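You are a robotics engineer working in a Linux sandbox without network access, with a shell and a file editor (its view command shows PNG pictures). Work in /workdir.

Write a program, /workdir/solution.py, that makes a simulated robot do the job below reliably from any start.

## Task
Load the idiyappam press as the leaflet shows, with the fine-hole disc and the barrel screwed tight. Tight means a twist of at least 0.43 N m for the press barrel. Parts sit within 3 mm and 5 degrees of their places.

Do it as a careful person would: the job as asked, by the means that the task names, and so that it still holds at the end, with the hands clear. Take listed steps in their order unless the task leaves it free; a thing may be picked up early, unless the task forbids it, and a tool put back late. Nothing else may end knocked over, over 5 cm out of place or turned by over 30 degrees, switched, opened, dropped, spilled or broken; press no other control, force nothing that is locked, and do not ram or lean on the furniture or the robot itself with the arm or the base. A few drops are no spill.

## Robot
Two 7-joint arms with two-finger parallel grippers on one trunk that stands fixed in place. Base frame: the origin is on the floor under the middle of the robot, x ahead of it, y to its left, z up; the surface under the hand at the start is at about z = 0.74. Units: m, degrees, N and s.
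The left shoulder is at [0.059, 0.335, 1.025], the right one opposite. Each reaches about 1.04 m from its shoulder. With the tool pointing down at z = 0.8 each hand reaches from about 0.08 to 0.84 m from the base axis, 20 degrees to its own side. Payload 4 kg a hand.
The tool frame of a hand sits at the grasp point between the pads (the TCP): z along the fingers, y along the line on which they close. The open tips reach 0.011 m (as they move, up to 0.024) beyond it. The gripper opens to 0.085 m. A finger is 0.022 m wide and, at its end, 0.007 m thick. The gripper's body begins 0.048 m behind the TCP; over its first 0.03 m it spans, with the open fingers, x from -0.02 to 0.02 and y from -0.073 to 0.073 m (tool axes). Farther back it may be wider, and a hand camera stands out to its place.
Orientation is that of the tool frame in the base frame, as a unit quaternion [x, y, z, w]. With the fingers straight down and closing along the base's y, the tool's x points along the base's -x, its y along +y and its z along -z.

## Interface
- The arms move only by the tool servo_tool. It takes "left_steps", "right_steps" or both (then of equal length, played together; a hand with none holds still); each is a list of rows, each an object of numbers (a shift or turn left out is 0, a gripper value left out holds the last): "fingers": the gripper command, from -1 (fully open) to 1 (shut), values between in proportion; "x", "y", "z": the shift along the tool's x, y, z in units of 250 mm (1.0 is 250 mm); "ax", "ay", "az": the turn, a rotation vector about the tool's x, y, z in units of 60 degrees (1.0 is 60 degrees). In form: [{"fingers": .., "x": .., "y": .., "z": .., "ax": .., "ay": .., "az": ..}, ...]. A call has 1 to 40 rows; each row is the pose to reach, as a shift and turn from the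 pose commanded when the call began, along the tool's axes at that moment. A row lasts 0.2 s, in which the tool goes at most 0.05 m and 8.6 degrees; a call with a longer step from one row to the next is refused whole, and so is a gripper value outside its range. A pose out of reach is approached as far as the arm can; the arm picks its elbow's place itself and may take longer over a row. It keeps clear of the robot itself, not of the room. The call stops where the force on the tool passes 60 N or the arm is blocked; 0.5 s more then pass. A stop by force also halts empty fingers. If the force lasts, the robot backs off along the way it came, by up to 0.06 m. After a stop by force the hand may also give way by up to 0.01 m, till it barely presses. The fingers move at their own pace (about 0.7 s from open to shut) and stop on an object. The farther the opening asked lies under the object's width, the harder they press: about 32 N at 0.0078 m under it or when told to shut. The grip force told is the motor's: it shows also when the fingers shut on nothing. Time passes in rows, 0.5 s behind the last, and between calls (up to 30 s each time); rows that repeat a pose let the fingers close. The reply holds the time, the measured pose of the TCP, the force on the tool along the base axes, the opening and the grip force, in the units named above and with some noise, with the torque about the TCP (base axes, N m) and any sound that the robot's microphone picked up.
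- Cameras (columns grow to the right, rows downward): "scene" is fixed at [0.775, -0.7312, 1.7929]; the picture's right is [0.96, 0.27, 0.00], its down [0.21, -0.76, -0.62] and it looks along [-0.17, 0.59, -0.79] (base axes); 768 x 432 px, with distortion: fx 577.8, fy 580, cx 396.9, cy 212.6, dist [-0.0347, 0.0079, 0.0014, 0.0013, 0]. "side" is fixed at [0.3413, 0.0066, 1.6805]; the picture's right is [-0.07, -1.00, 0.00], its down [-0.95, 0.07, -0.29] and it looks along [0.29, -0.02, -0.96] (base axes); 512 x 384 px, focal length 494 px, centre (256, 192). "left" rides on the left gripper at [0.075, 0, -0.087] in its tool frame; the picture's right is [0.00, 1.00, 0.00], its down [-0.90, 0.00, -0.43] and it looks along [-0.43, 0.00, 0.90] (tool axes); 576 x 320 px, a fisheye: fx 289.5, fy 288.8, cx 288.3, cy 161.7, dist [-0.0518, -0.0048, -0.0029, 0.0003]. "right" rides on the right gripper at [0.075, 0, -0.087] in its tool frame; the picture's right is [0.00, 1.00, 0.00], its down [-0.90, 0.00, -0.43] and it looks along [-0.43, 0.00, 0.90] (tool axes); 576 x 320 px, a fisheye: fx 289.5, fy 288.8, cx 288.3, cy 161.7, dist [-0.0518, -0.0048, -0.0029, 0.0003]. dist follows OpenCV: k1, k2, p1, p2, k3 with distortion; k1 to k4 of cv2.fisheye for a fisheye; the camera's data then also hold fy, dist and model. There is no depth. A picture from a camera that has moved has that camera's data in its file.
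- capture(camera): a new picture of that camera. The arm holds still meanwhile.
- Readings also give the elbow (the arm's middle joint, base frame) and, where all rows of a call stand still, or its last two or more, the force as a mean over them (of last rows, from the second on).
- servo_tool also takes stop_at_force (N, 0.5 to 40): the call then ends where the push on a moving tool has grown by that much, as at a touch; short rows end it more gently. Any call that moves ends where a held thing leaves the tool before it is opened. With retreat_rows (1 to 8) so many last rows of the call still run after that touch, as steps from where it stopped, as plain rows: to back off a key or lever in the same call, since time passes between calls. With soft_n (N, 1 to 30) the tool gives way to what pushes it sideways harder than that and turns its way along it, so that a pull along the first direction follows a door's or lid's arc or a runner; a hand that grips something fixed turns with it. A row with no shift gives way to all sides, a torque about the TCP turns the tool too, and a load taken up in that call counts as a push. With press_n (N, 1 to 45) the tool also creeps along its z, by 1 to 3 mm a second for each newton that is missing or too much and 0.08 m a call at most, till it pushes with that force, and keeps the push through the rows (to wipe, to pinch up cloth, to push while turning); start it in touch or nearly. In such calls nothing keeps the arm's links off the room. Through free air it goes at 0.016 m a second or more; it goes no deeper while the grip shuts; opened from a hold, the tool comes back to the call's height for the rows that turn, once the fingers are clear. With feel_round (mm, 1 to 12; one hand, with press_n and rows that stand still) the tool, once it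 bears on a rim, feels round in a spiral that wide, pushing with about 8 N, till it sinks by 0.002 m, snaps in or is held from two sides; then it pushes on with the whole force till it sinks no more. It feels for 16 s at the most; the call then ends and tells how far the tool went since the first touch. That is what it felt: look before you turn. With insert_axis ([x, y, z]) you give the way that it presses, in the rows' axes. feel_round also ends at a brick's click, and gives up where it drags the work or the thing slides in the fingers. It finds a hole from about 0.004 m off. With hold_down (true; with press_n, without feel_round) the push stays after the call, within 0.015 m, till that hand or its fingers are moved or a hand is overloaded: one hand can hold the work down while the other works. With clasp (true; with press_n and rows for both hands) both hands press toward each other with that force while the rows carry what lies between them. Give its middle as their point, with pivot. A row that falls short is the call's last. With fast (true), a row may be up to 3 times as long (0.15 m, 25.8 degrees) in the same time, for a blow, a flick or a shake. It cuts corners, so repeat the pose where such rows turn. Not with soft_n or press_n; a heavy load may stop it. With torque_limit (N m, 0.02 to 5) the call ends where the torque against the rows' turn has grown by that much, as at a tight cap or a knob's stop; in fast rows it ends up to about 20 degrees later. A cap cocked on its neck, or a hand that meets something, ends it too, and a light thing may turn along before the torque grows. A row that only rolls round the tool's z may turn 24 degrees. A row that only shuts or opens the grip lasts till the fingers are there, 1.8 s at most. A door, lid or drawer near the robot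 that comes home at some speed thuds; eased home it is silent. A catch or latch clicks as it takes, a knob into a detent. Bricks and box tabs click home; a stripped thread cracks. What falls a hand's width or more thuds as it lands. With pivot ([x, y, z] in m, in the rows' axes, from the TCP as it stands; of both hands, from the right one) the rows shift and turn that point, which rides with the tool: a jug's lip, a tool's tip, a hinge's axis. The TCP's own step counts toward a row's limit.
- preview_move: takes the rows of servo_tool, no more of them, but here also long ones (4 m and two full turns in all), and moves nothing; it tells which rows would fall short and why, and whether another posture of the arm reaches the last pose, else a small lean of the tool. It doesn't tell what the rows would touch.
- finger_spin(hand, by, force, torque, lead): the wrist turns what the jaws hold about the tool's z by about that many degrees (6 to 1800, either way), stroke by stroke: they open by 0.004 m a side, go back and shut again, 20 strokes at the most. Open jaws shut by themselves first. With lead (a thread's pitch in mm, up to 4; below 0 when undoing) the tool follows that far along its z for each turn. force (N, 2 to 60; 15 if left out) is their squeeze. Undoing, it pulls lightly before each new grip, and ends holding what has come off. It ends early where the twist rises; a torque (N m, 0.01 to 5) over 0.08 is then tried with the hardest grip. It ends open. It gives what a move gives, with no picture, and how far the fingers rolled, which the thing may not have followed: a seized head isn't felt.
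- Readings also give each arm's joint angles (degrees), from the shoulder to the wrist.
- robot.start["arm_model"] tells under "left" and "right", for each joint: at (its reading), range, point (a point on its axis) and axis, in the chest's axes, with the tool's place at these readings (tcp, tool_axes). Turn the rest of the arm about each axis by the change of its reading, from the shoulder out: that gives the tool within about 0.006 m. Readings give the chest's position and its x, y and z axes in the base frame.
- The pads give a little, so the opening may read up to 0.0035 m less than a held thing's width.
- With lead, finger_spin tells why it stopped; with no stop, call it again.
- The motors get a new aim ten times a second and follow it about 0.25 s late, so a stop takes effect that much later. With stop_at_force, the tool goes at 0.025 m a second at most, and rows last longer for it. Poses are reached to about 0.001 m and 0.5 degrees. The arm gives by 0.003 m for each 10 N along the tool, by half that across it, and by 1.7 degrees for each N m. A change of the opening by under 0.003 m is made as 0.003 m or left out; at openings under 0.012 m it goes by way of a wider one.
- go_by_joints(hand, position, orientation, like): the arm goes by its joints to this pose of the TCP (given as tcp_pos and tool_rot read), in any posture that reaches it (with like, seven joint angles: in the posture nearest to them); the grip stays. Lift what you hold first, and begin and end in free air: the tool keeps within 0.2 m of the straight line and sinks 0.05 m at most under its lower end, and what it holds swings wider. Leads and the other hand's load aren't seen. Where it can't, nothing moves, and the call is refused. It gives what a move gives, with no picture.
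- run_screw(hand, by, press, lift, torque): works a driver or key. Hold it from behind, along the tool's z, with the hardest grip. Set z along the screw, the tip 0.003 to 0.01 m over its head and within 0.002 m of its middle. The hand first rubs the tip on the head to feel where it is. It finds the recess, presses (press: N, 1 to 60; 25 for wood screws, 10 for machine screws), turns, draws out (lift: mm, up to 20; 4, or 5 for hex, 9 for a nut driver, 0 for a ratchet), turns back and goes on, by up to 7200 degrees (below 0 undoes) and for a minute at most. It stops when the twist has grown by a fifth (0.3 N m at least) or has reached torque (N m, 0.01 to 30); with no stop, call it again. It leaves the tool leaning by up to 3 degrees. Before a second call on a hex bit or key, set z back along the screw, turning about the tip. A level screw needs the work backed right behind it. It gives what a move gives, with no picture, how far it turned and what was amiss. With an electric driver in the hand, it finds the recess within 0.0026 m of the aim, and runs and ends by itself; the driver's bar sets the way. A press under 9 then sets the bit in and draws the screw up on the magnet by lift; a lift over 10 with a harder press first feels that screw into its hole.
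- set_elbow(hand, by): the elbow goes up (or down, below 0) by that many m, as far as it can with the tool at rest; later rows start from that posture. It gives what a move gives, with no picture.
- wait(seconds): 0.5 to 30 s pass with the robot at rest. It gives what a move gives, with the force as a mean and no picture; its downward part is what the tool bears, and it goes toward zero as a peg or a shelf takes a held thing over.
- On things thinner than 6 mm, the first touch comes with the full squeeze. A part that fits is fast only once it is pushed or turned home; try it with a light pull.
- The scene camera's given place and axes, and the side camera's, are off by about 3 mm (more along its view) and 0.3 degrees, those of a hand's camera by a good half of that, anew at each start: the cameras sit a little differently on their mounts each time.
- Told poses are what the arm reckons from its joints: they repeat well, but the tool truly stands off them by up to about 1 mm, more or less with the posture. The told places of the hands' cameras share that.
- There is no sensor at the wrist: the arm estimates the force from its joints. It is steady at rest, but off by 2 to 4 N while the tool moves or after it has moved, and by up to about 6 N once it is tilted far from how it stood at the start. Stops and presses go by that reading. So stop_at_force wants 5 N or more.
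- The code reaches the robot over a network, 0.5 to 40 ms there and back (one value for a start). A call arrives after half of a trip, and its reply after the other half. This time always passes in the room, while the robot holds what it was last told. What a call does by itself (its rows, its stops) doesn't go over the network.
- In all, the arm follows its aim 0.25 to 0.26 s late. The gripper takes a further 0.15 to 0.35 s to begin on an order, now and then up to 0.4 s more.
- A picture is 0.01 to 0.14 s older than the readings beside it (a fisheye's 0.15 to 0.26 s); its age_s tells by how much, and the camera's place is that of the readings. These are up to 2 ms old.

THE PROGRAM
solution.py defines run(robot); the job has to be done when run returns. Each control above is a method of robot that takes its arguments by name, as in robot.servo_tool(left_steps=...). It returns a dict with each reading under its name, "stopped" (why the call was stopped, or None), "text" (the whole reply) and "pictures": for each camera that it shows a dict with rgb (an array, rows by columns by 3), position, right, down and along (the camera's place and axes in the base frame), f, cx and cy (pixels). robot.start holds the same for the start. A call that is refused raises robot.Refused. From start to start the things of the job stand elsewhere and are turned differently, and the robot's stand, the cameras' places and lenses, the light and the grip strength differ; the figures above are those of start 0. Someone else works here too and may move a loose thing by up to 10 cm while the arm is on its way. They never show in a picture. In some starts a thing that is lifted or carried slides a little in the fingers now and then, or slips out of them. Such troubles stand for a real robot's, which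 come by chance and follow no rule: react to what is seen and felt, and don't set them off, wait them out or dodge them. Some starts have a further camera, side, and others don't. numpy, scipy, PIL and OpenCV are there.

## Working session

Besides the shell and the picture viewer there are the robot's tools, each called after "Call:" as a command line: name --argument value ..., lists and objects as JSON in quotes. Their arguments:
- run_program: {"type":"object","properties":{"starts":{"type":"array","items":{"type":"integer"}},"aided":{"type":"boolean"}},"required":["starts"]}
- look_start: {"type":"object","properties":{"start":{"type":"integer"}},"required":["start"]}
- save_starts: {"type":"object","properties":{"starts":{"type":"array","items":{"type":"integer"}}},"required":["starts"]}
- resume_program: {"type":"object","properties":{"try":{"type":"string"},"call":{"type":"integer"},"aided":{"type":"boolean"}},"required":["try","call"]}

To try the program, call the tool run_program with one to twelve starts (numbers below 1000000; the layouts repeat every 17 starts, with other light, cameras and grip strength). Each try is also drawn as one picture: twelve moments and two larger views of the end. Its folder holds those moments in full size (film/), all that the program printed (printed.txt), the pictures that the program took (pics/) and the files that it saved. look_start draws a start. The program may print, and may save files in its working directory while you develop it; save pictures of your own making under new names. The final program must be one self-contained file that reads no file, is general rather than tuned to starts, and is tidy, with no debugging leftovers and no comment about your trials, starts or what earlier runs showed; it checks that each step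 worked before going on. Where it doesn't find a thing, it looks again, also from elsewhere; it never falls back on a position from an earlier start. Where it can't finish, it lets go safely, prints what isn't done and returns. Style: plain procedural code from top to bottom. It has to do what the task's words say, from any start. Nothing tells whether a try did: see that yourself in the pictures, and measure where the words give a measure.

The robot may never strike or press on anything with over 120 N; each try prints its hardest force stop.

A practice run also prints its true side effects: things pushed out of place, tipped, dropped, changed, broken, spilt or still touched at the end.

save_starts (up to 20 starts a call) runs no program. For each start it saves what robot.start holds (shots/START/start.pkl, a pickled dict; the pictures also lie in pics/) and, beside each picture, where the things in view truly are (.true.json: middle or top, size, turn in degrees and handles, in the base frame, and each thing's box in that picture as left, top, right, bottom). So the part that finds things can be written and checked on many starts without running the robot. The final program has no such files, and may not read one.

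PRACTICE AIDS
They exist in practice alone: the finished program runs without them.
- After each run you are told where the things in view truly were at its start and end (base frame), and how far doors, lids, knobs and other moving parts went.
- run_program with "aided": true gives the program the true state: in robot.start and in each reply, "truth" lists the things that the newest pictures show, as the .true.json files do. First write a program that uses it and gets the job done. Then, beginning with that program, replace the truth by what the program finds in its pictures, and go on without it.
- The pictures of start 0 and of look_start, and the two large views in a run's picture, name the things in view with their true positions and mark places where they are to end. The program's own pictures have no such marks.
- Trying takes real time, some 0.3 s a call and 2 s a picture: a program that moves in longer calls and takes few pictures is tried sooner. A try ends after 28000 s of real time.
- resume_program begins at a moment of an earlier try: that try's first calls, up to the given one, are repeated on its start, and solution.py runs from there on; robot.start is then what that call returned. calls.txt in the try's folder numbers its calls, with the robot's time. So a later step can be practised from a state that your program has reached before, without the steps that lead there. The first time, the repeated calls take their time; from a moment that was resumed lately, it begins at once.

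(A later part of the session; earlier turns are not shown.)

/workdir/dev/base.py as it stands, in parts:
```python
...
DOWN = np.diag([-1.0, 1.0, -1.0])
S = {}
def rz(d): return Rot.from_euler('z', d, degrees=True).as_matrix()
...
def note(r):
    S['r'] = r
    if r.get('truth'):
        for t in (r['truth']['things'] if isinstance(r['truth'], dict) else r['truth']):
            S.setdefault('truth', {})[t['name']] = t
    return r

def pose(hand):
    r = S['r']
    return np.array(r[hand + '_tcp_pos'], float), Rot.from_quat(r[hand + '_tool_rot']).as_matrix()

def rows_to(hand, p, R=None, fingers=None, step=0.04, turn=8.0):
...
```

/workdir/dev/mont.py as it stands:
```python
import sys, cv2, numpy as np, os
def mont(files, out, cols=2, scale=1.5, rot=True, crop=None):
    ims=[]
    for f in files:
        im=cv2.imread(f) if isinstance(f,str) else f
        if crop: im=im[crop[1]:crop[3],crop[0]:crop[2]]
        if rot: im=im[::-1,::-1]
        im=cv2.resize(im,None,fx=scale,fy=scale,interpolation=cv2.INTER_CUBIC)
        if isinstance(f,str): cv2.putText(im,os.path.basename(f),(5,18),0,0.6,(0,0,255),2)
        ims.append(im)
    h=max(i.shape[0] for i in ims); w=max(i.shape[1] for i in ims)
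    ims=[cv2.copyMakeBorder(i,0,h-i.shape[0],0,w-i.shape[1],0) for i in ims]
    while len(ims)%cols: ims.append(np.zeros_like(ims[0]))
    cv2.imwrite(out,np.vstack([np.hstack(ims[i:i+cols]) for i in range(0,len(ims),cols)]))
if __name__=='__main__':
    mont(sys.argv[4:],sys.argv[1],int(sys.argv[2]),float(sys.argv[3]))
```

View /workdir/v/a.png

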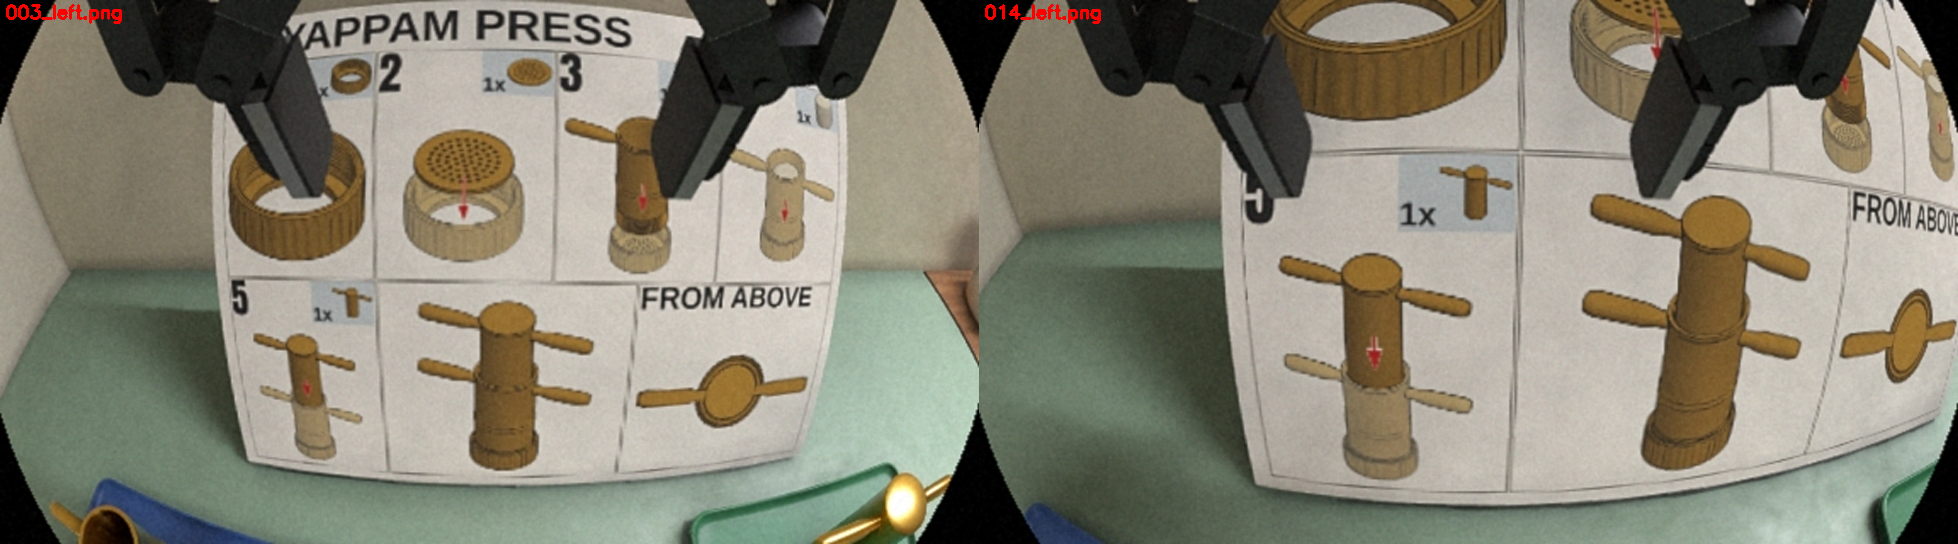

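View /workdir/v/b.png

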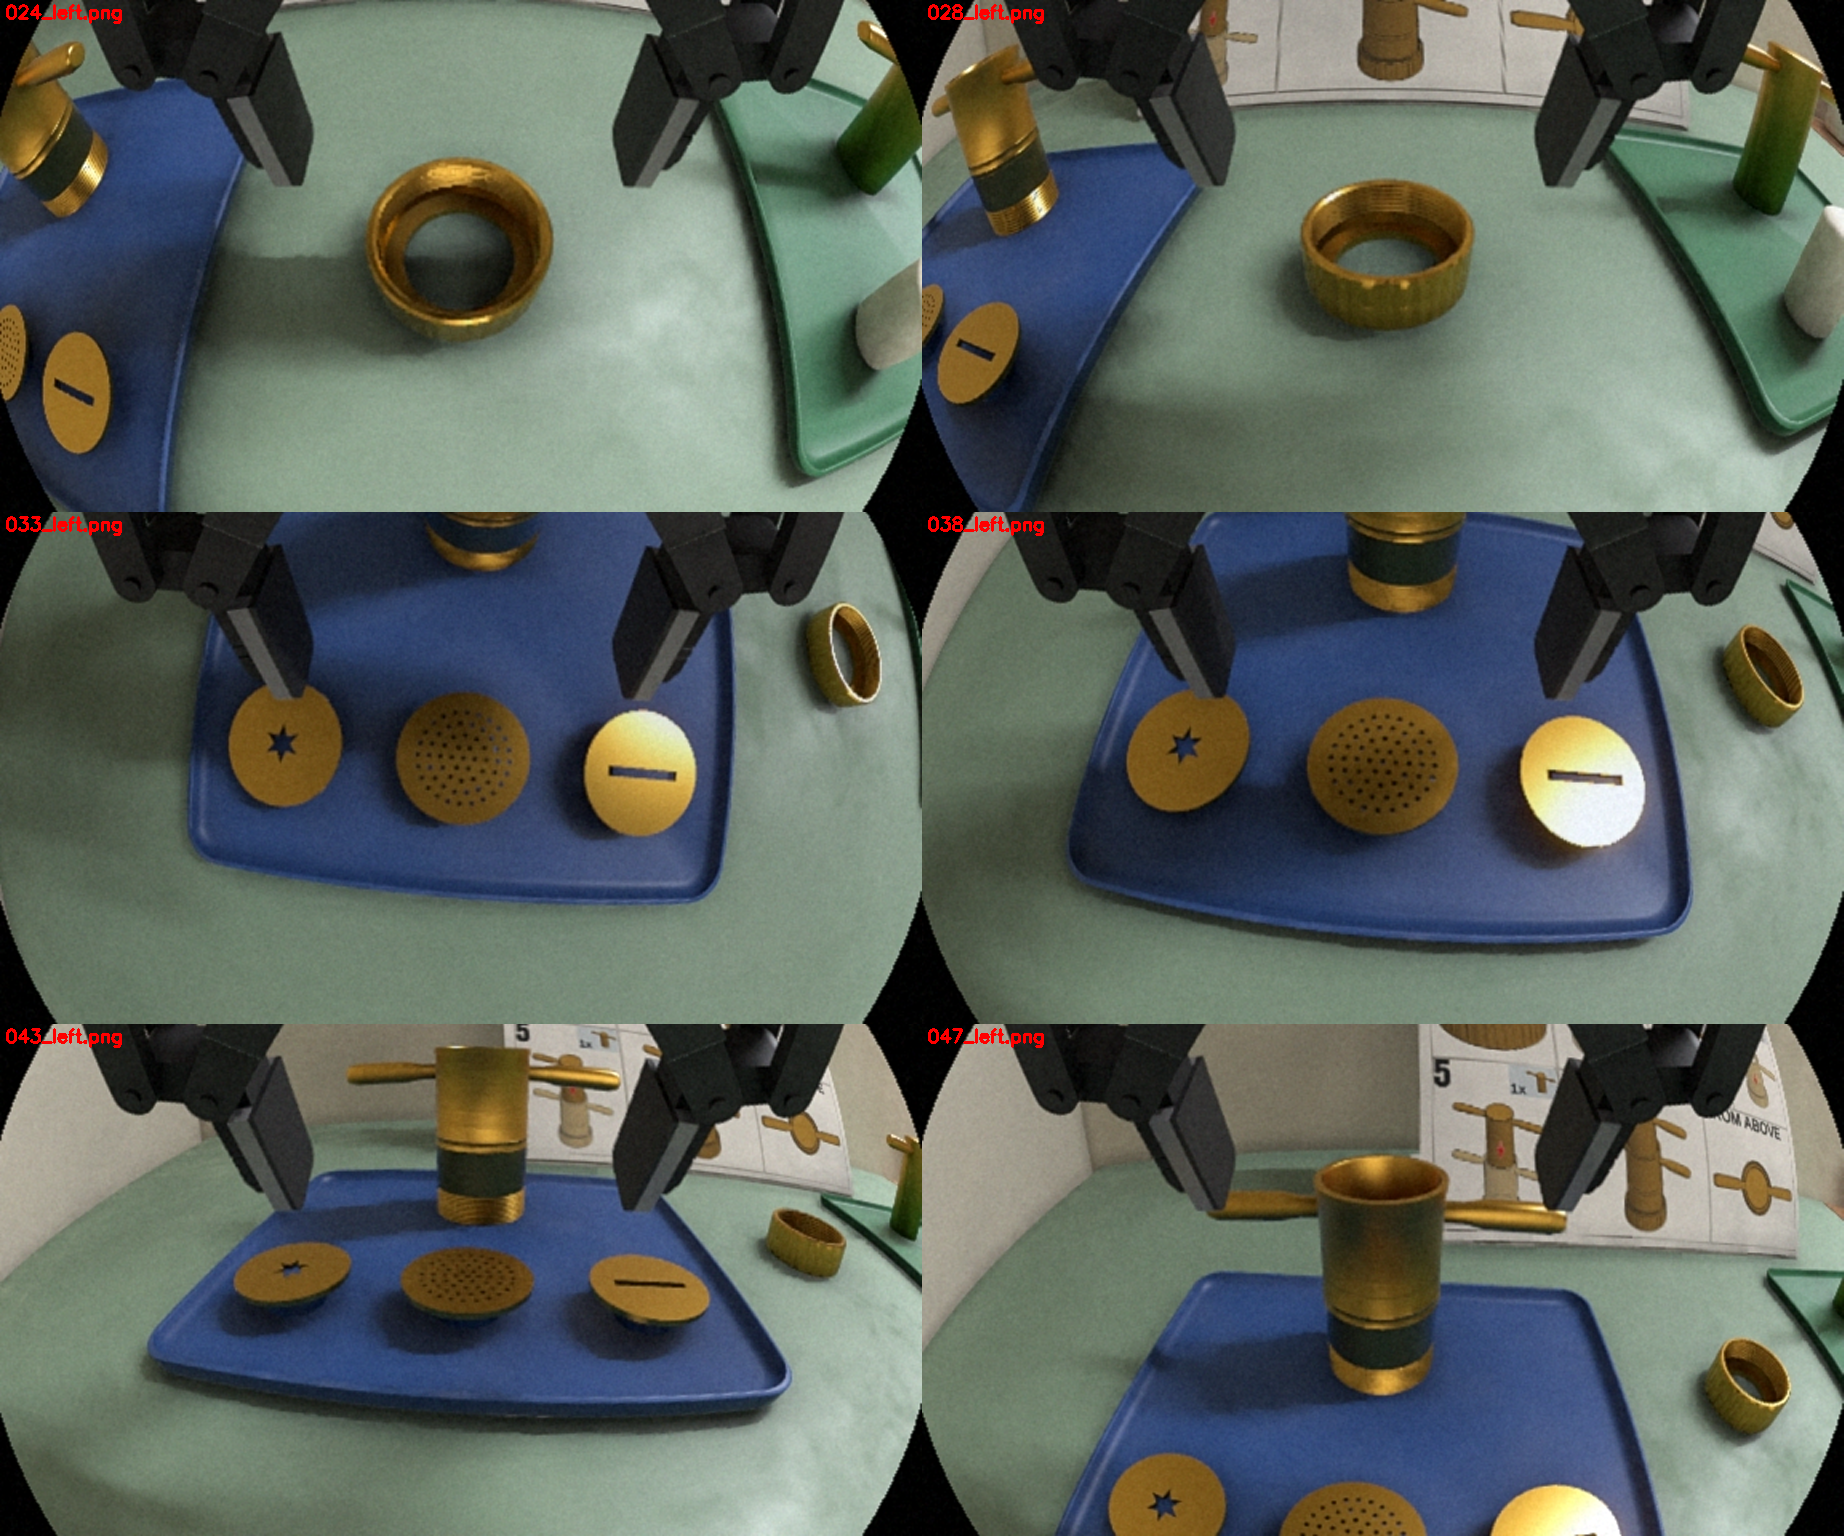

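View /workdir/v/c.png

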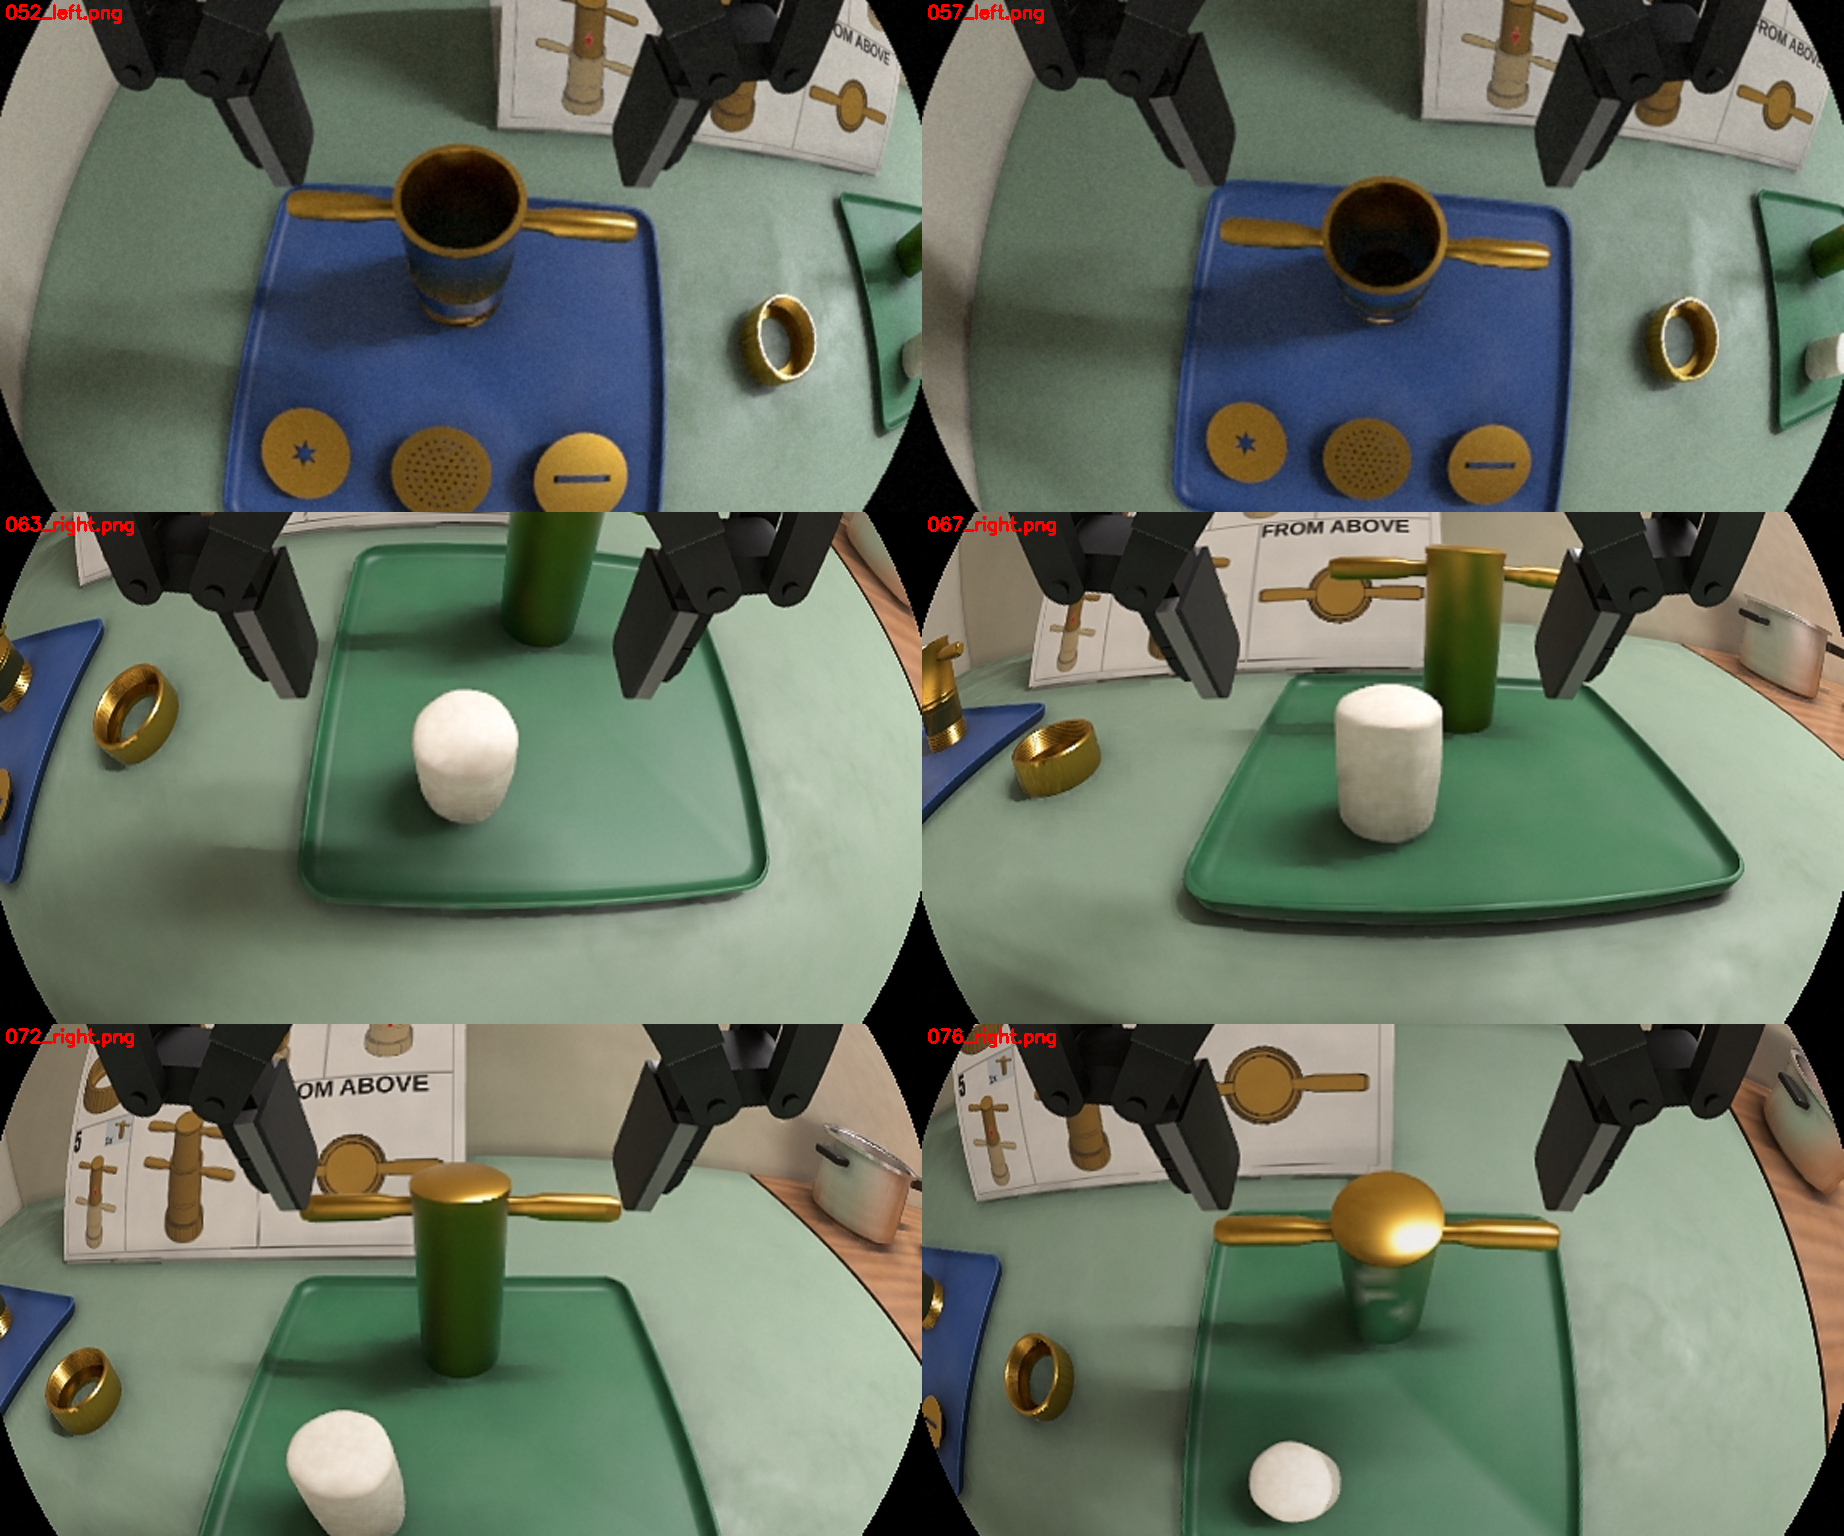

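```bash
cd /workdir && cat > dev/cam.py <<'EOF'
import json, cv2, numpy as np
def load(path):
    d=json.load(open(path[:-4]+'.json'))
    for k in ('position','right','down','along'): d[k]=np.array(d[k])
    d['rgb']=cv2.imread(path)[:,:,::-1].copy()
    return d
def project(c,P):
    P=np.asarray(P,float)-c['position']
    x,y,z=P@c['right'],P@c['down'],P@c['along']
    m=c.get('model')
    if m=='fisheye':
        r=np.hypot(x,y)+1e-12; th=np.arctan2(r,z); k=c['dist']; t2=th*th
        s=th*(1+t2*(k[0]+t2*(k[1]+t2*(k[2]+t2*k[3]))))/r
        u,v=x*s,y*s
    else:
        u,v=x/z,y/z
        if m:
            k1,k2,p1,p2,k3=c['dist']; r2=u*u+v*v; g=1+r2*(k1+r2*(k2+r2*k3))
            u,v=u*g+2*p1*u*v+p2*(r2+2*u*u), v*g+p1*(r2+2*v*v)+2*p2*u*v
    return np.stack([c['f']*u+c['cx'],c.get('fy',c['f'])*v+c['cy']],-1)
def circ(c,r,z,n=120):
    a=np.linspace(0,2*np.pi,n,endpoint=False)
    return np.stack([c[0]+r*np.cos(a),c[1]+r*np.sin(a),np.full(n,z)],-1)
def zoom(c,centre,half,curves,sc=6,rot=True):
    u=project(c,centre); x0,y0=int(u[0]-half),int(u[1]-half)
    M=np.array([[sc,0,-x0*sc+sc/2-.5],[0,sc,-y0*sc+sc/2-.5]],float)
    im=cv2.warpAffine(c['rgb'][:,:,::-1].copy(),M,(2*half*sc,2*half*sc),flags=cv2.INTER_CUBIC)
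    for i,P in enumerate(curves):
        q=project(c,P)*sc+M[:,2]
        col=[(0,0,255),(255,0,255),(255,255,0),(0,255,0),(255,255,255),(0,255,255)][i%6]
        for p in q: cv2.circle(im,(int(round(p[0])),int(round(p[1]))),1,col,-1)
    return im[::-1,::-1].copy() if rot else im
EOF
cat > dev/g1.py <<'EOF'
from cam import *
P='runs/002_start0/pics/'
ring=[0.661,0.002]; bar=[0.707,0.210]
cv=[circ(ring,.0295,.762),circ(ring,.0295,.740),circ(ring,.0255,.762),circ(ring,.020,.744)]
a=[zoom(load(P+f),ring+[.751],70,cv) for f in ('024_left.png','028_left.png')]
cv=[circ(bar,.025,.839),circ(bar,.022,.839),circ(bar,.025,.744),circ(bar,.025,.758)]
b=[zoom(load(P+'052_left.png'),bar+[.82],70,cv),zoom(load(P+'043_left.png'),bar+[.79],70,cv)]
cv2.imwrite('v/a.png',np.vstack([np.hstack(a),np.hstack(b)]))
EOF
PYTHONPATH=dev python3 dev/g1.py
```

```text
Traceback (most recent call last):
  File "/workdir/dev/g1.py", line 1, in <module>
    from cam import *
  File "/workdir/dev/cam.py", line 1, in <module>
    import json, cv2, numpy as np
ModuleNotFoundError: No module named 'cv2'
```

View /workdir/v/a.png

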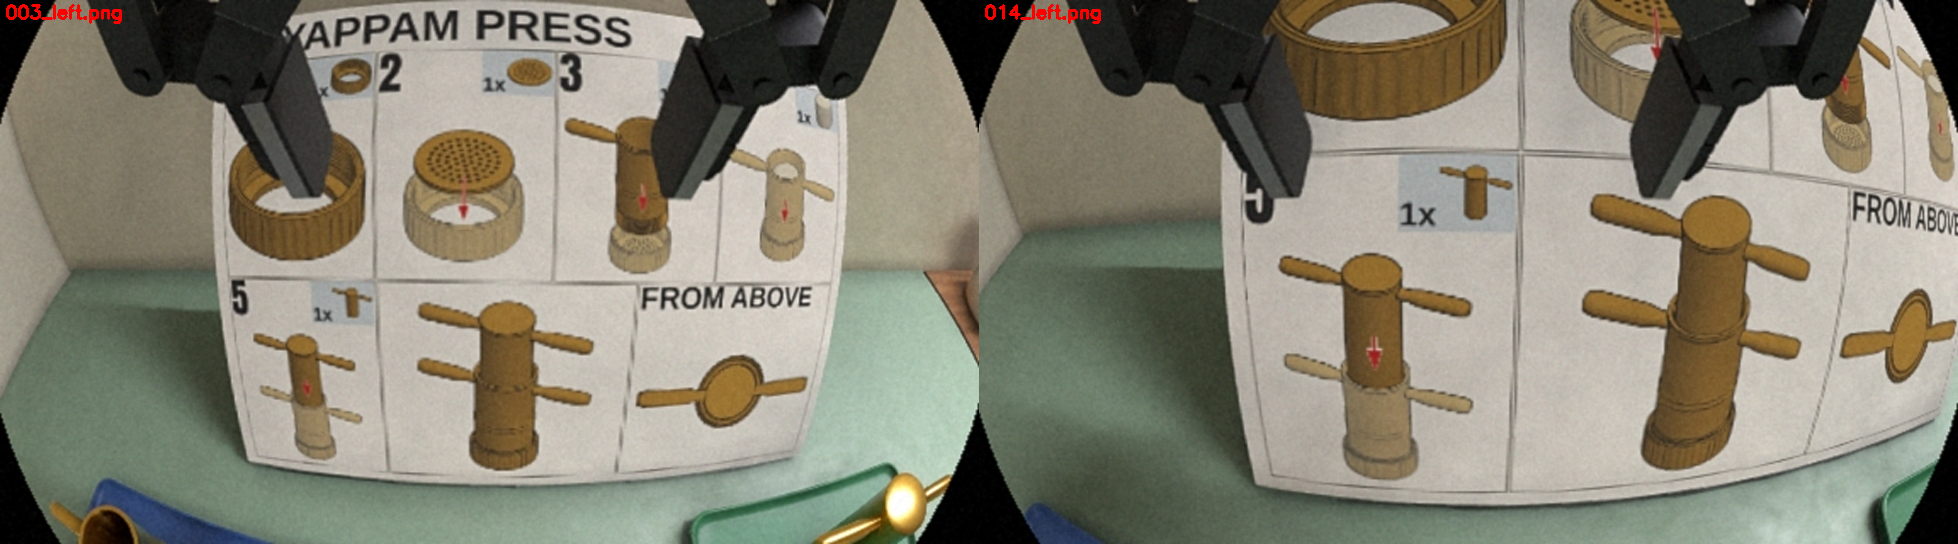

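```bash
cd /workdir && python3 dev/g1.py
```

```text
(no output)
```

View /workdir/v/a.png

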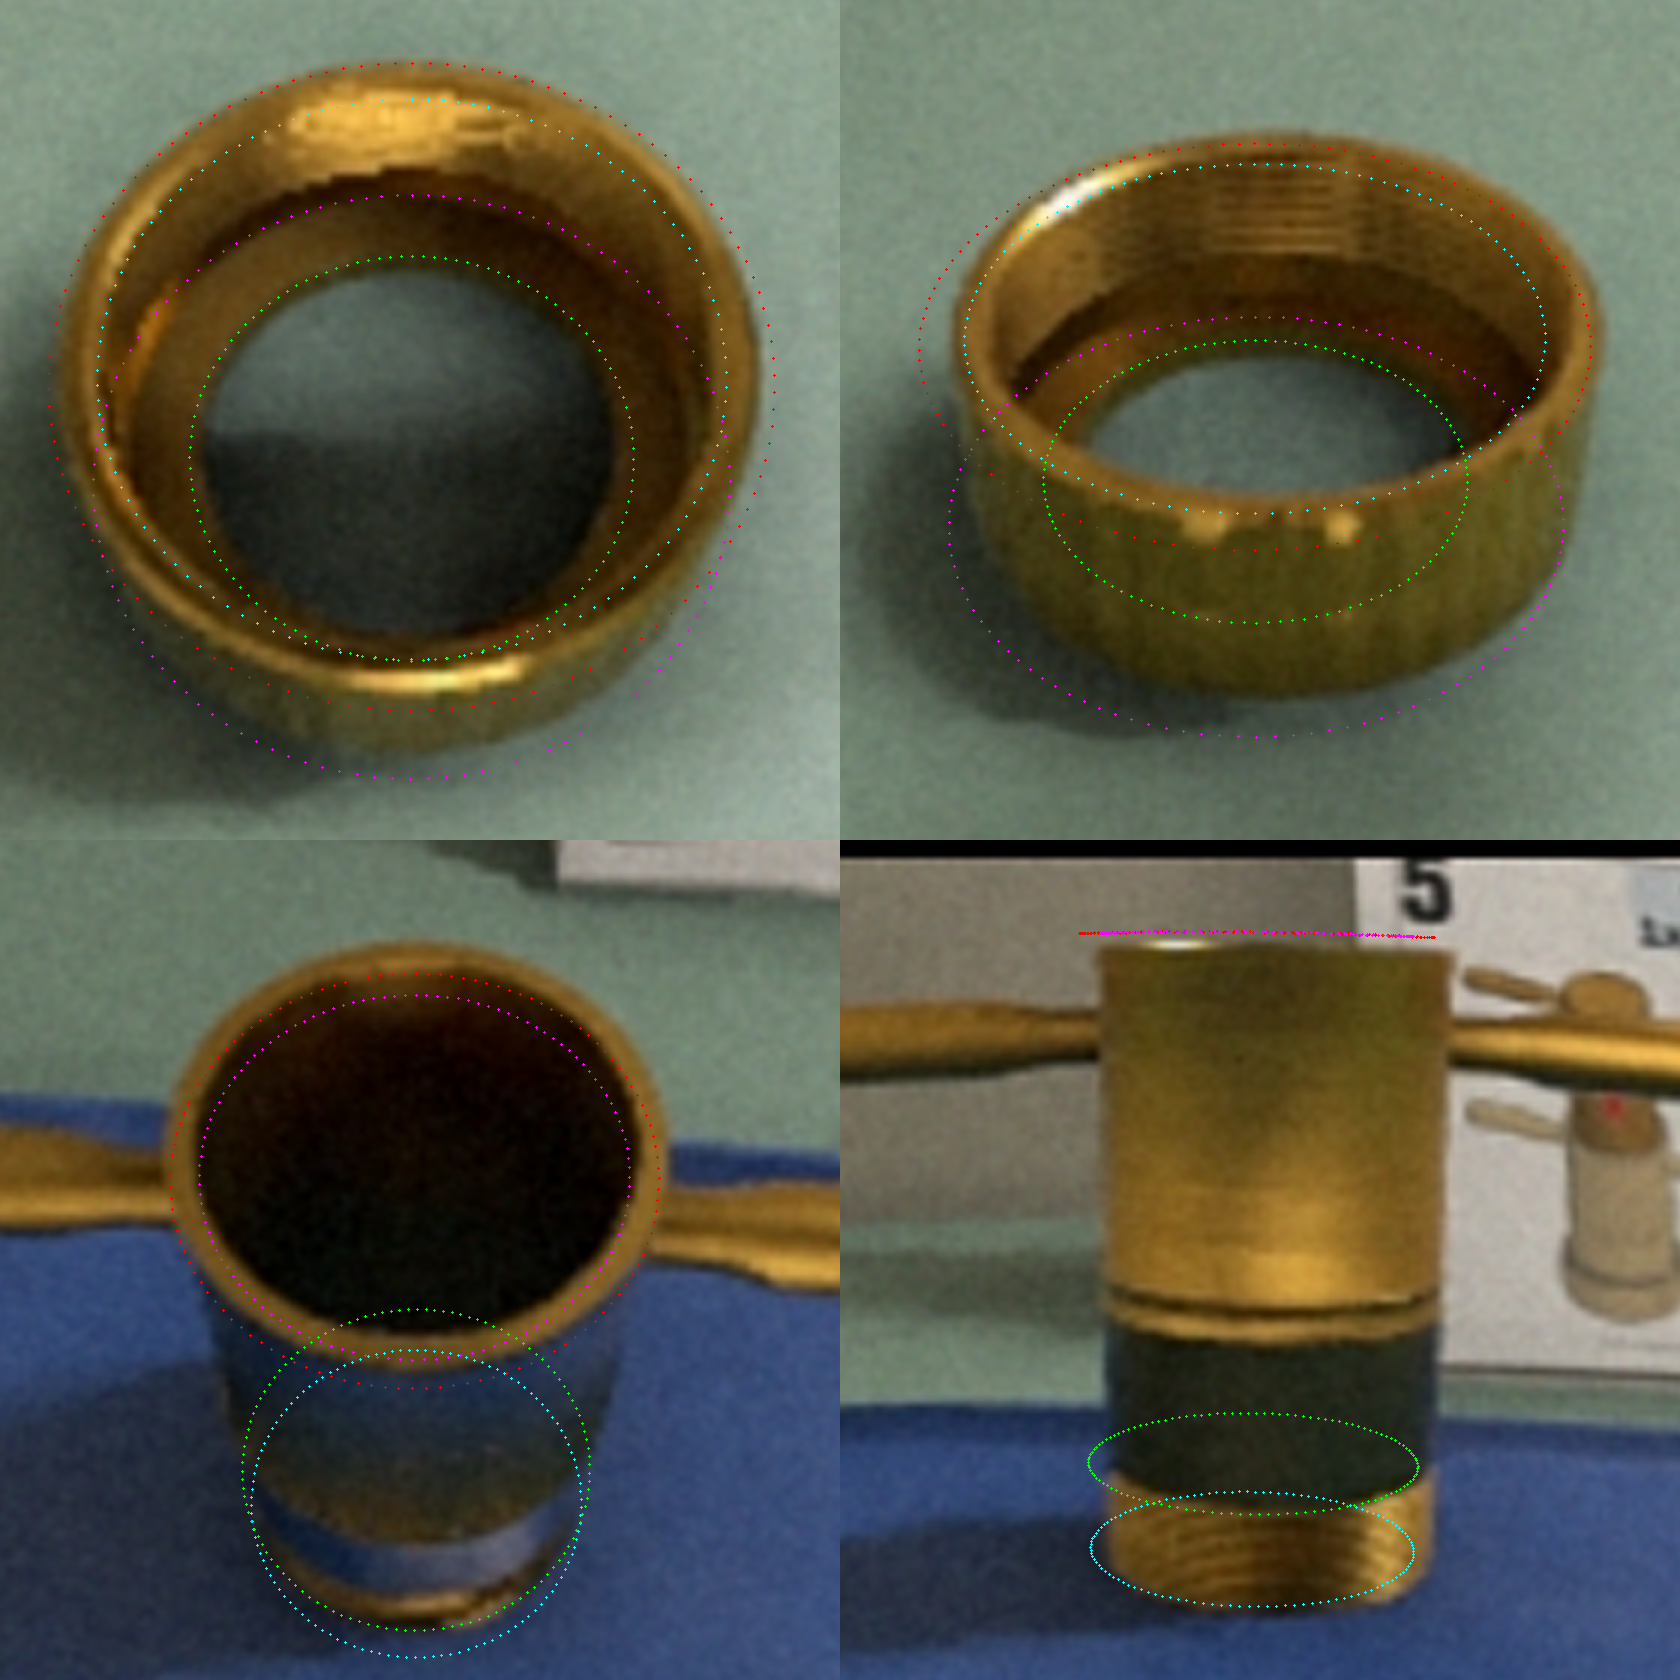

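```bash
cd /workdir && cat >> dev/cam.py <<'EOF'
def rays(c,uv):
    uv=np.asarray(uv,float)
    u=(uv[...,0]-c['cx'])/c['f']; v=(uv[...,1]-c['cy'])/c.get('fy',c['f'])
    m=c.get('model')
    if m=='fisheye':
        rd=np.hypot(u,v)+1e-12; th=rd.copy(); k=c['dist']
        for _ in range(12):
            t2=th*th; th=rd/(1+t2*(k[0]+t2*(k[1]+t2*(k[2]+t2*k[3]))))
        x,y,z=u/rd*np.sin(th),v/rd*np.sin(th),np.cos(th)
    else:
        x,y=u.copy(),v.copy()
        if m:
            k1,k2,p1,p2,k3=c['dist']
            for _ in range(8):
                r2=x*x+y*y; g=1+r2*(k1+r2*(k2+r2*k3))
                x,y=(u-2*p1*x*y-p2*(r2+2*x*x))/g,(v-p1*(r2+2*y*y)-2*p2*x*y)/g
        z=np.ones_like(x)
    return x[...,None]*c['right']+y[...,None]*c['down']+z[...,None]*c['along']
def onplane(c,uv,z):
    d=rays(c,uv); return c['position']+d*((z-c['position'][2])/d[...,2])[...,None]
def ortho(c,z,x0=0.1,x1=1.0,y0=-0.6,y1=0.6,res=0.003):
    X,Y=np.meshgrid(np.arange(x1,x0,-res),np.arange(y1,y0,-res),indexing='ij')
    uv=project(c,np.stack([X,Y,np.full_like(X,z)],-1)).astype(np.float32)
    return cv2.remap(c['rgb'],uv[...,0],uv[...,1],cv2.INTER_LINEAR)
EOF
cat > dev/g2.py <<'EOF'
from cam import *
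from mont import mont
ims=[]
for i in (0,1,6,7,10,14,16,11,2):
    im=ortho(load(f'shots/{i}/pics/000_scene.png'),0.74)[:,:,::-1].copy()
    for x in (0.2,0.3,0.4,0.5): cv2.line(im,(0,int((1-x)/.003)),(400,int((1-x)/.003)),(0,0,255),1)
    ims.append(im)
mont(ims,'v/a.png',3,1.2,rot=False)
import pickle
for i in range(17):
    s=pickle.load(open(f'shots/{i}/start.pkl','rb'))
    print(i,s['left_tcp_pos'],s['left_tool_rot'],s['right_tcp_pos'],s['right_tool_rot'],s['left_joint angles'][-1],s['right_joint angles'][-1], s['pictures']['left']['f'], s['pictures']['left']['rgb'].shape, s['pictures']['right']['f'], s['pictures']['right'].get('model'), s['chest position'], s['left_elbow'][2], s['right_elbow'][2])
EOF
python3 dev/g2.py
```

```text
0 [0.4793, 0.2561, 1.0686] [-0.001, 1.0, 0.0, 0.0] [0.4813, -0.2531, 1.072] [0.0, 1.0, 0.0, 0.001] 161.3 141.5 289.5 (320, 576, 3) 289.5 fisheye [0.0002, 0.0001, 1.0248] 1.425 1.386
1 [0.5099, 0.1882, 0.9956] [-0.001, 1.0, 0.0, 0.0] [0.4815, -0.252, 1.0773] [-0.001, 1.0, 0.0, 0.001] 148.3 142.4 289.5 (320, 576, 3) 289.5 fisheye [0.0003, -0.0001, 1.0247] 1.3959 1.388
2 [0.5279, 0.3094, 0.9867] [-0.001, 1.0, 0.0, 0.0] [0.4479, -0.1056, 1.0549] [0.001, 1.0, 0.001, -0.001] 144.7 139.1 289.5 (320, 576, 3) 289.5 fisheye [0.0001, 0.0, 1.0247] 1.3461 1.415
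3 [0.5091, 0.1902, 1.0383] [-0.001, 1.0, 0.0, 0.0] [0.516, -0.3512, 1.021] [0.0, 1.0, -0.001, 0.0] 148.4 -152.0 289.5 (320, 576, 3) 289.5 fisheye [0.0001, 0.0002, 1.0247] 1.3999 1.386
4 [0.5108, 0.183, 1.0267] [0.001, 1.0, 0.0, -0.001] [0.4168, -0.1949, 1.0752] [0.001, 1.0, 0.0, 0.0] 147.3 146.6 289.5 (320, 576, 3) 289.5 fisheye [0.0002, -0.0002, 1.0247] 1.3971 1.431
5 [0.413, 0.2021, 1.0873] [0.0, 1.0, 0.0, -0.001] [0.4859, -0.2432, 1.0209] [0.0, 1.0, 0.0, 0.0] 131.5 139.7 289.5 (320, 576, 3) 289.5 fisheye [0.0001, -0.0001, 1.0247] 1.402 1.38
6 [0.4897, 0.235, 0.986] [0.001, 1.0, 0.0, 0.0] [0.515, -0.1735, 1.0314] [-0.001, 1.0, 0.001, 0.0] 148.4 144.6 289.5 (320, 576, 3) 289.5 fisheye [0.0, 0.0, 1.0248] 1.399 1.391
7 [0.4406, 0.1331, 1.0415] [0.0, 1.0, 0.0, 0.001] [0.4336, -0.1538, 1.0558] [0.0, 1.0, 0.0, 0.0] 140.5 141.5 289.5 (320, 576, 3) 289.5 fisheye [0.0, 0.0, 1.0248] 1.419 1.423
8 [0.4484, 0.1, 1.0897] [0.0, 1.0, 0.001, -0.001] [0.4738, -0.2663, 1.0846] [0.0, 1.0, 0.0, 0.001] 142.3 143.7 289.5 (320, 576, 3) 289.5 fisheye [-0.0, -0.0002, 1.0249] 1.4189 1.391
9 [0.4285, 0.1661, 1.0894] [0.0, 1.0, 0.0, 0.0] [0.4335, -0.1535, 1.0527] [-0.001, 1.0, -0.001, 0.0] 148.2 141.4 289.5 (320, 576, 3) 289.5 fisheye [-0.0001, 0.0001, 1.0247] 1.4319 1.422
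10 [0.4982, 0.2175, 1.0216] [-0.001, 1.0, 0.0, 0.001] [0.4905, -0.2341, 1.0051] [-0.001, 1.0, 0.0, 0.001] 153.0 141.5 289.5 (320, 576, 3) 289.5 fisheye [-0.0001, 0.0001, 1.0248] 1.4089 1.3851
11 [0.5332, 0.1057, 1.002] [-0.001, 1.0, 0.0, 0.001] [0.4843, -0.2463, 1.0003] [0.0, 1.0, 0.001, -0.001] 140.5 138.1 289.5 (320, 576, 3) 289.5 fisheye [0.0001, 0.0, 1.0248] 1.371 1.373
12 [0.5205, 0.1559, 0.9892] [0.0, 1.0, 0.0, 0.0] [0.4832, -0.2483, 0.9912] [-0.001, 1.0, 0.0, 0.0] 145.6 143.5 289.5 (320, 576, 3) 289.5 fisheye [0.0001, 0.0001, 1.0248] 1.3869 1.389
13 [0.4944, 0.2246, 1.048] [-0.001, 1.0, 0.0, 0.0] [0.4987, -0.215, 0.9985] [-0.002, 1.0, 0.0, 0.001] 155.2 139.0 289.5 (320, 576, 3) 289.5 fisheye [-0.0001, 0.0, 1.0247] 1.414 1.3769
14 [0.4553, 0.2965, 1.0781] [0.0, 1.0, -0.001, 0.001] [0.4347, -0.1478, 1.0493] [0.0, 1.0, 0.0, 0.0] 149.7 141.5 289.5 (320, 576, 3) 289.5 fisheye [0.0001, 0.0001, 1.0249] 1.4041 1.4219
15 [0.4557, 0.2963, 1.0395] [-0.001, 1.0, 0.0, 0.001] [0.4348, -0.1497, 1.076] [0.0, 1.0, 0.0, 0.001] 148.6 141.4 289.5 (320, 576, 3) 289.5 fisheye [0.0002, 0.0001, 1.0248] 1.4008 1.423
16 [0.5071, 0.1947, 1.0089] [0.0, 1.0, 0.0, 0.0] [0.5061, -0.1978, 1.0375] [0.0, 1.0, -0.001, 0.0] 142.5 144.0 289.5 (320, 576, 3) 289.5 fisheye [-0.0001, 0.0, 1.0247] 1.3872 1.392
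```

View /workdir/v/a.png

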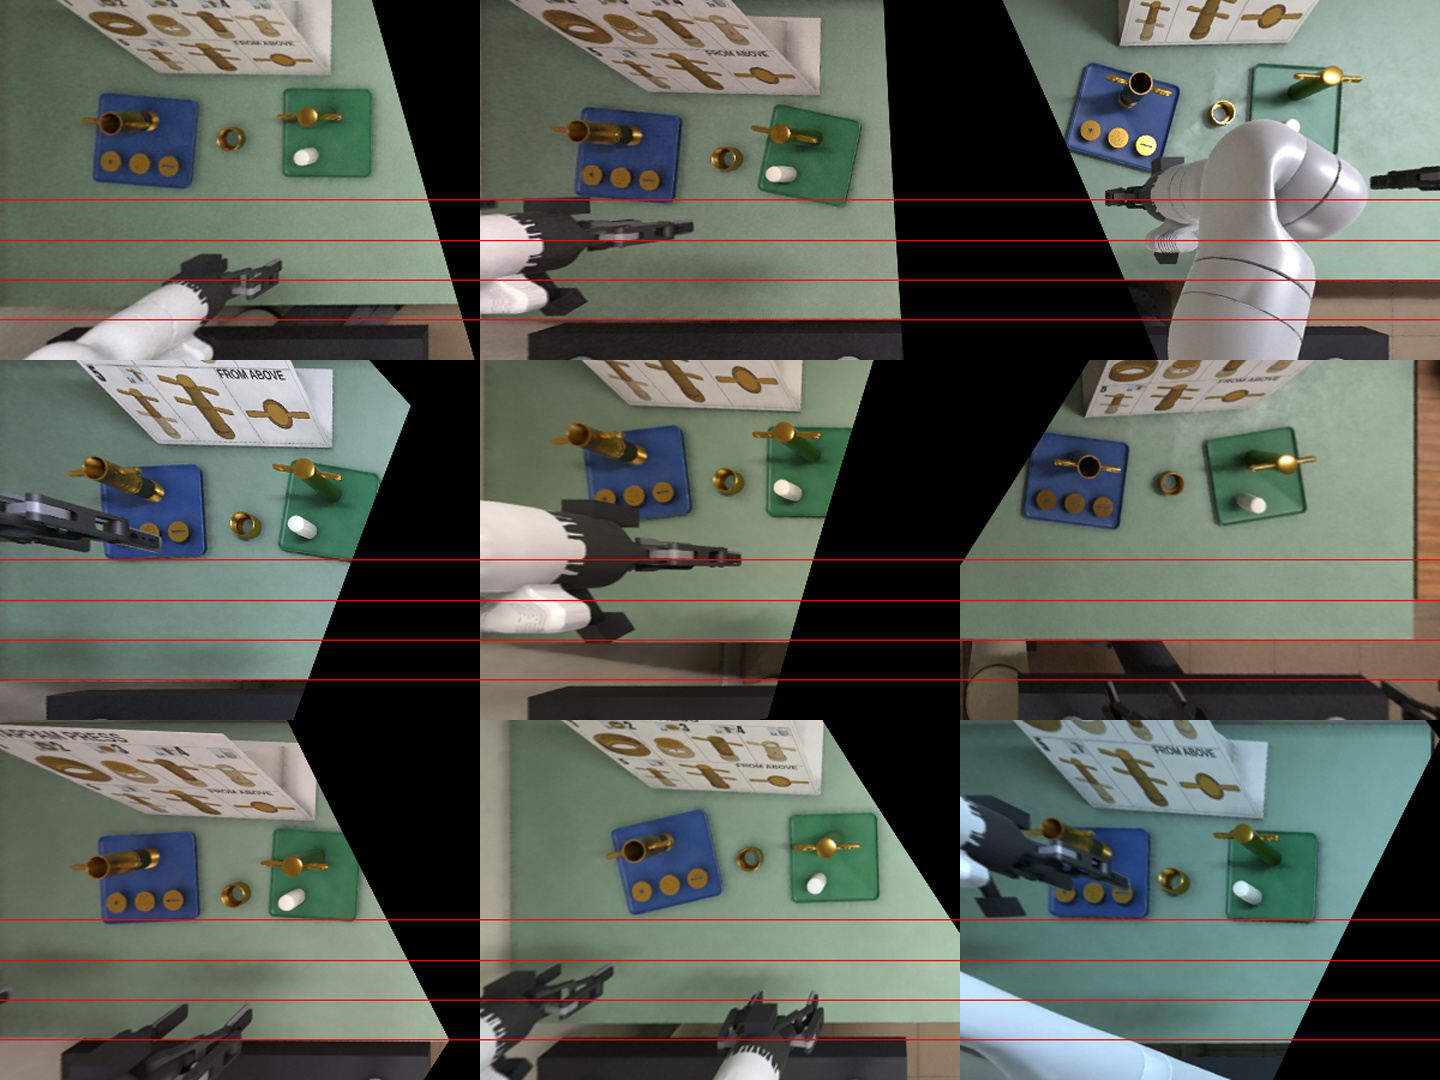

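```bash
cd /workdir && cat >> dev/base.py <<'EOF'

def show(tag, hand, r=None):
    r = r or S['r']
    q, Q = pose(hand)
    w = Rot.from_matrix(Q @ DOWN.T).as_rotvec(degrees=True)
    print(tag, hand, np.round(q, 4), np.round(w, 1), 'stop', r['stopped'], 'F', r[hand + '_contact_force'], 'M', r[hand + '_moment'], 'gap', r[hand + '_finger_gap'], r[hand + '_grip_force'], 'j7', r[hand + '_joint angles'][6], 't', r['clock'])
    extra = [l for l in r['text'].split('\n') if not l.startswith(('clock', 'left_', 'right_', 'chest', 'left joints', 'right joints'))]
    if extra: print('    ', extra)

def servo(hand, rows, **kw):
    return note(S['robot'].servo_tool(**{hand + '_steps': rows}, **kw))

def go(hand, p, R=None, fingers=None, step=0.04, turn=8.0, fine=0, **kw):
    rows = rows_to(hand, p, R, fingers, step, turn)
    R = pose(hand)[1] if R is None else R
    while len(rows) > 38:
        servo(hand, rows[:38], **kw)
        rows = rows_to(hand, p, R, fingers, step, turn)
    r = servo(hand, rows + rows[-1:], **kw)
    show('go   ' + str(np.round(p, 4)), hand)
    for i in range(fine):
        if np.linalg.norm(pose(hand)[0] - p) < 0.0002: break
        rows = rows_to(hand, p, R)
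        r = servo(hand, rows * 2)
        show('  fine', hand)
    return r

def cmd(gap): return float(np.clip(1 - 2 * gap / 0.085, -1, 1))

def grip(hand, gap):
    r = servo(hand, [{'fingers': cmd(gap)}] * 3)
    show('grip %.4f' % gap, hand)
    return r

def look(cam, *names):
    note(S['robot'].wait(seconds=0.5))
    r = S['robot'].capture(camera=cam)
    for t in r.get('truth', []):
        S['truth'][t['name']] = t
        if t['name'] in names: print('   TRUTH', t)
    return r['pictures'][cam]

def tp(name): return np.array(S['truth'][name]['centre'])
def tip(gap): return 0.011 + np.sqrt(0.057 ** 2 - (gap / 2 - 0.0055) ** 2) - 0.0434
EOF
cat dev/base.py > solution.py && cat >> solution.py <<'EOF'

def run(robot):
    S['robot'] = robot
    note(robot.start)
    ring = tp('press ring')
    W = np.array([0.50, 0.0])
    go('right', [0.4, -0.35, 1.0], DOWN)
    h = 'left'
    go(h, [ring[0], ring[1], 0.86], DOWN, fine=3)
    look(h)
    go(h, [ring[0], ring[1], 0.80], DOWN, fine=3)
    look(h)
    go(h, [ring[0], ring[1], 0.74 + 0.004 + tip(0.059)], DOWN, fine=3)
    look(h)
    grip(h, 0.0)
    look(h, 'press ring')
    go(h, [ring[0], ring[1], 0.78], DOWN)
    go(h, [W[0], W[1], 0.78], DOWN, fine=3)
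    look(h, 'press ring')
    go(h, [W[0], W[1], 0.755], DOWN, stop_at_force=6, step=0.002)
    look(h, 'press ring')
    grip(h, 0.085)
    look(h, 'press ring')
    go(h, [W[0], W[1], 0.80], DOWN)
    look(h, 'press ring')
    d = tp('fine-hole disc')
    yaw = S['truth']['fine-hole disc']['yaw'] + 90
    R = rz(yaw + 90) @ DOWN
    go(h, [d[0] - 0.03, d[1], 0.88], R, fingers=cmd(0.07))
    look(h)
    go(h, [d[0], d[1], 0.80], R, fine=3)
    look(h)
    go(h, [d[0], d[1], 0.756 - 0.0015 + tip(0.049)], R, fine=3)
    look(h)
    grip(h, 0.044)
    look(h, 'fine-hole disc')
    go(h, [d[0], d[1], 0.805], R)
    look(h, 'fine-hole disc')
    go(h, [d[0] - 0.08, d[1], 0.805], R)
    ring = tp('press ring')
    go(h, [ring[0], ring[1], 0.80], R, fine=3)
    look(h, 'fine-hole disc', 'press ring')
    go(h, [ring[0], ring[1], 0.78], R, stop_at_force=5, step=0.001)
    look(h, 'fine-hole disc', 'press ring')
    grip(h, 0.056)
    look(h, 'fine-hole disc', 'press ring')
    go(h, [ring[0], ring[1], 0.82], R)
    look(h, 'fine-hole disc', 'press ring')
EOF
```

```text
(no output)
```

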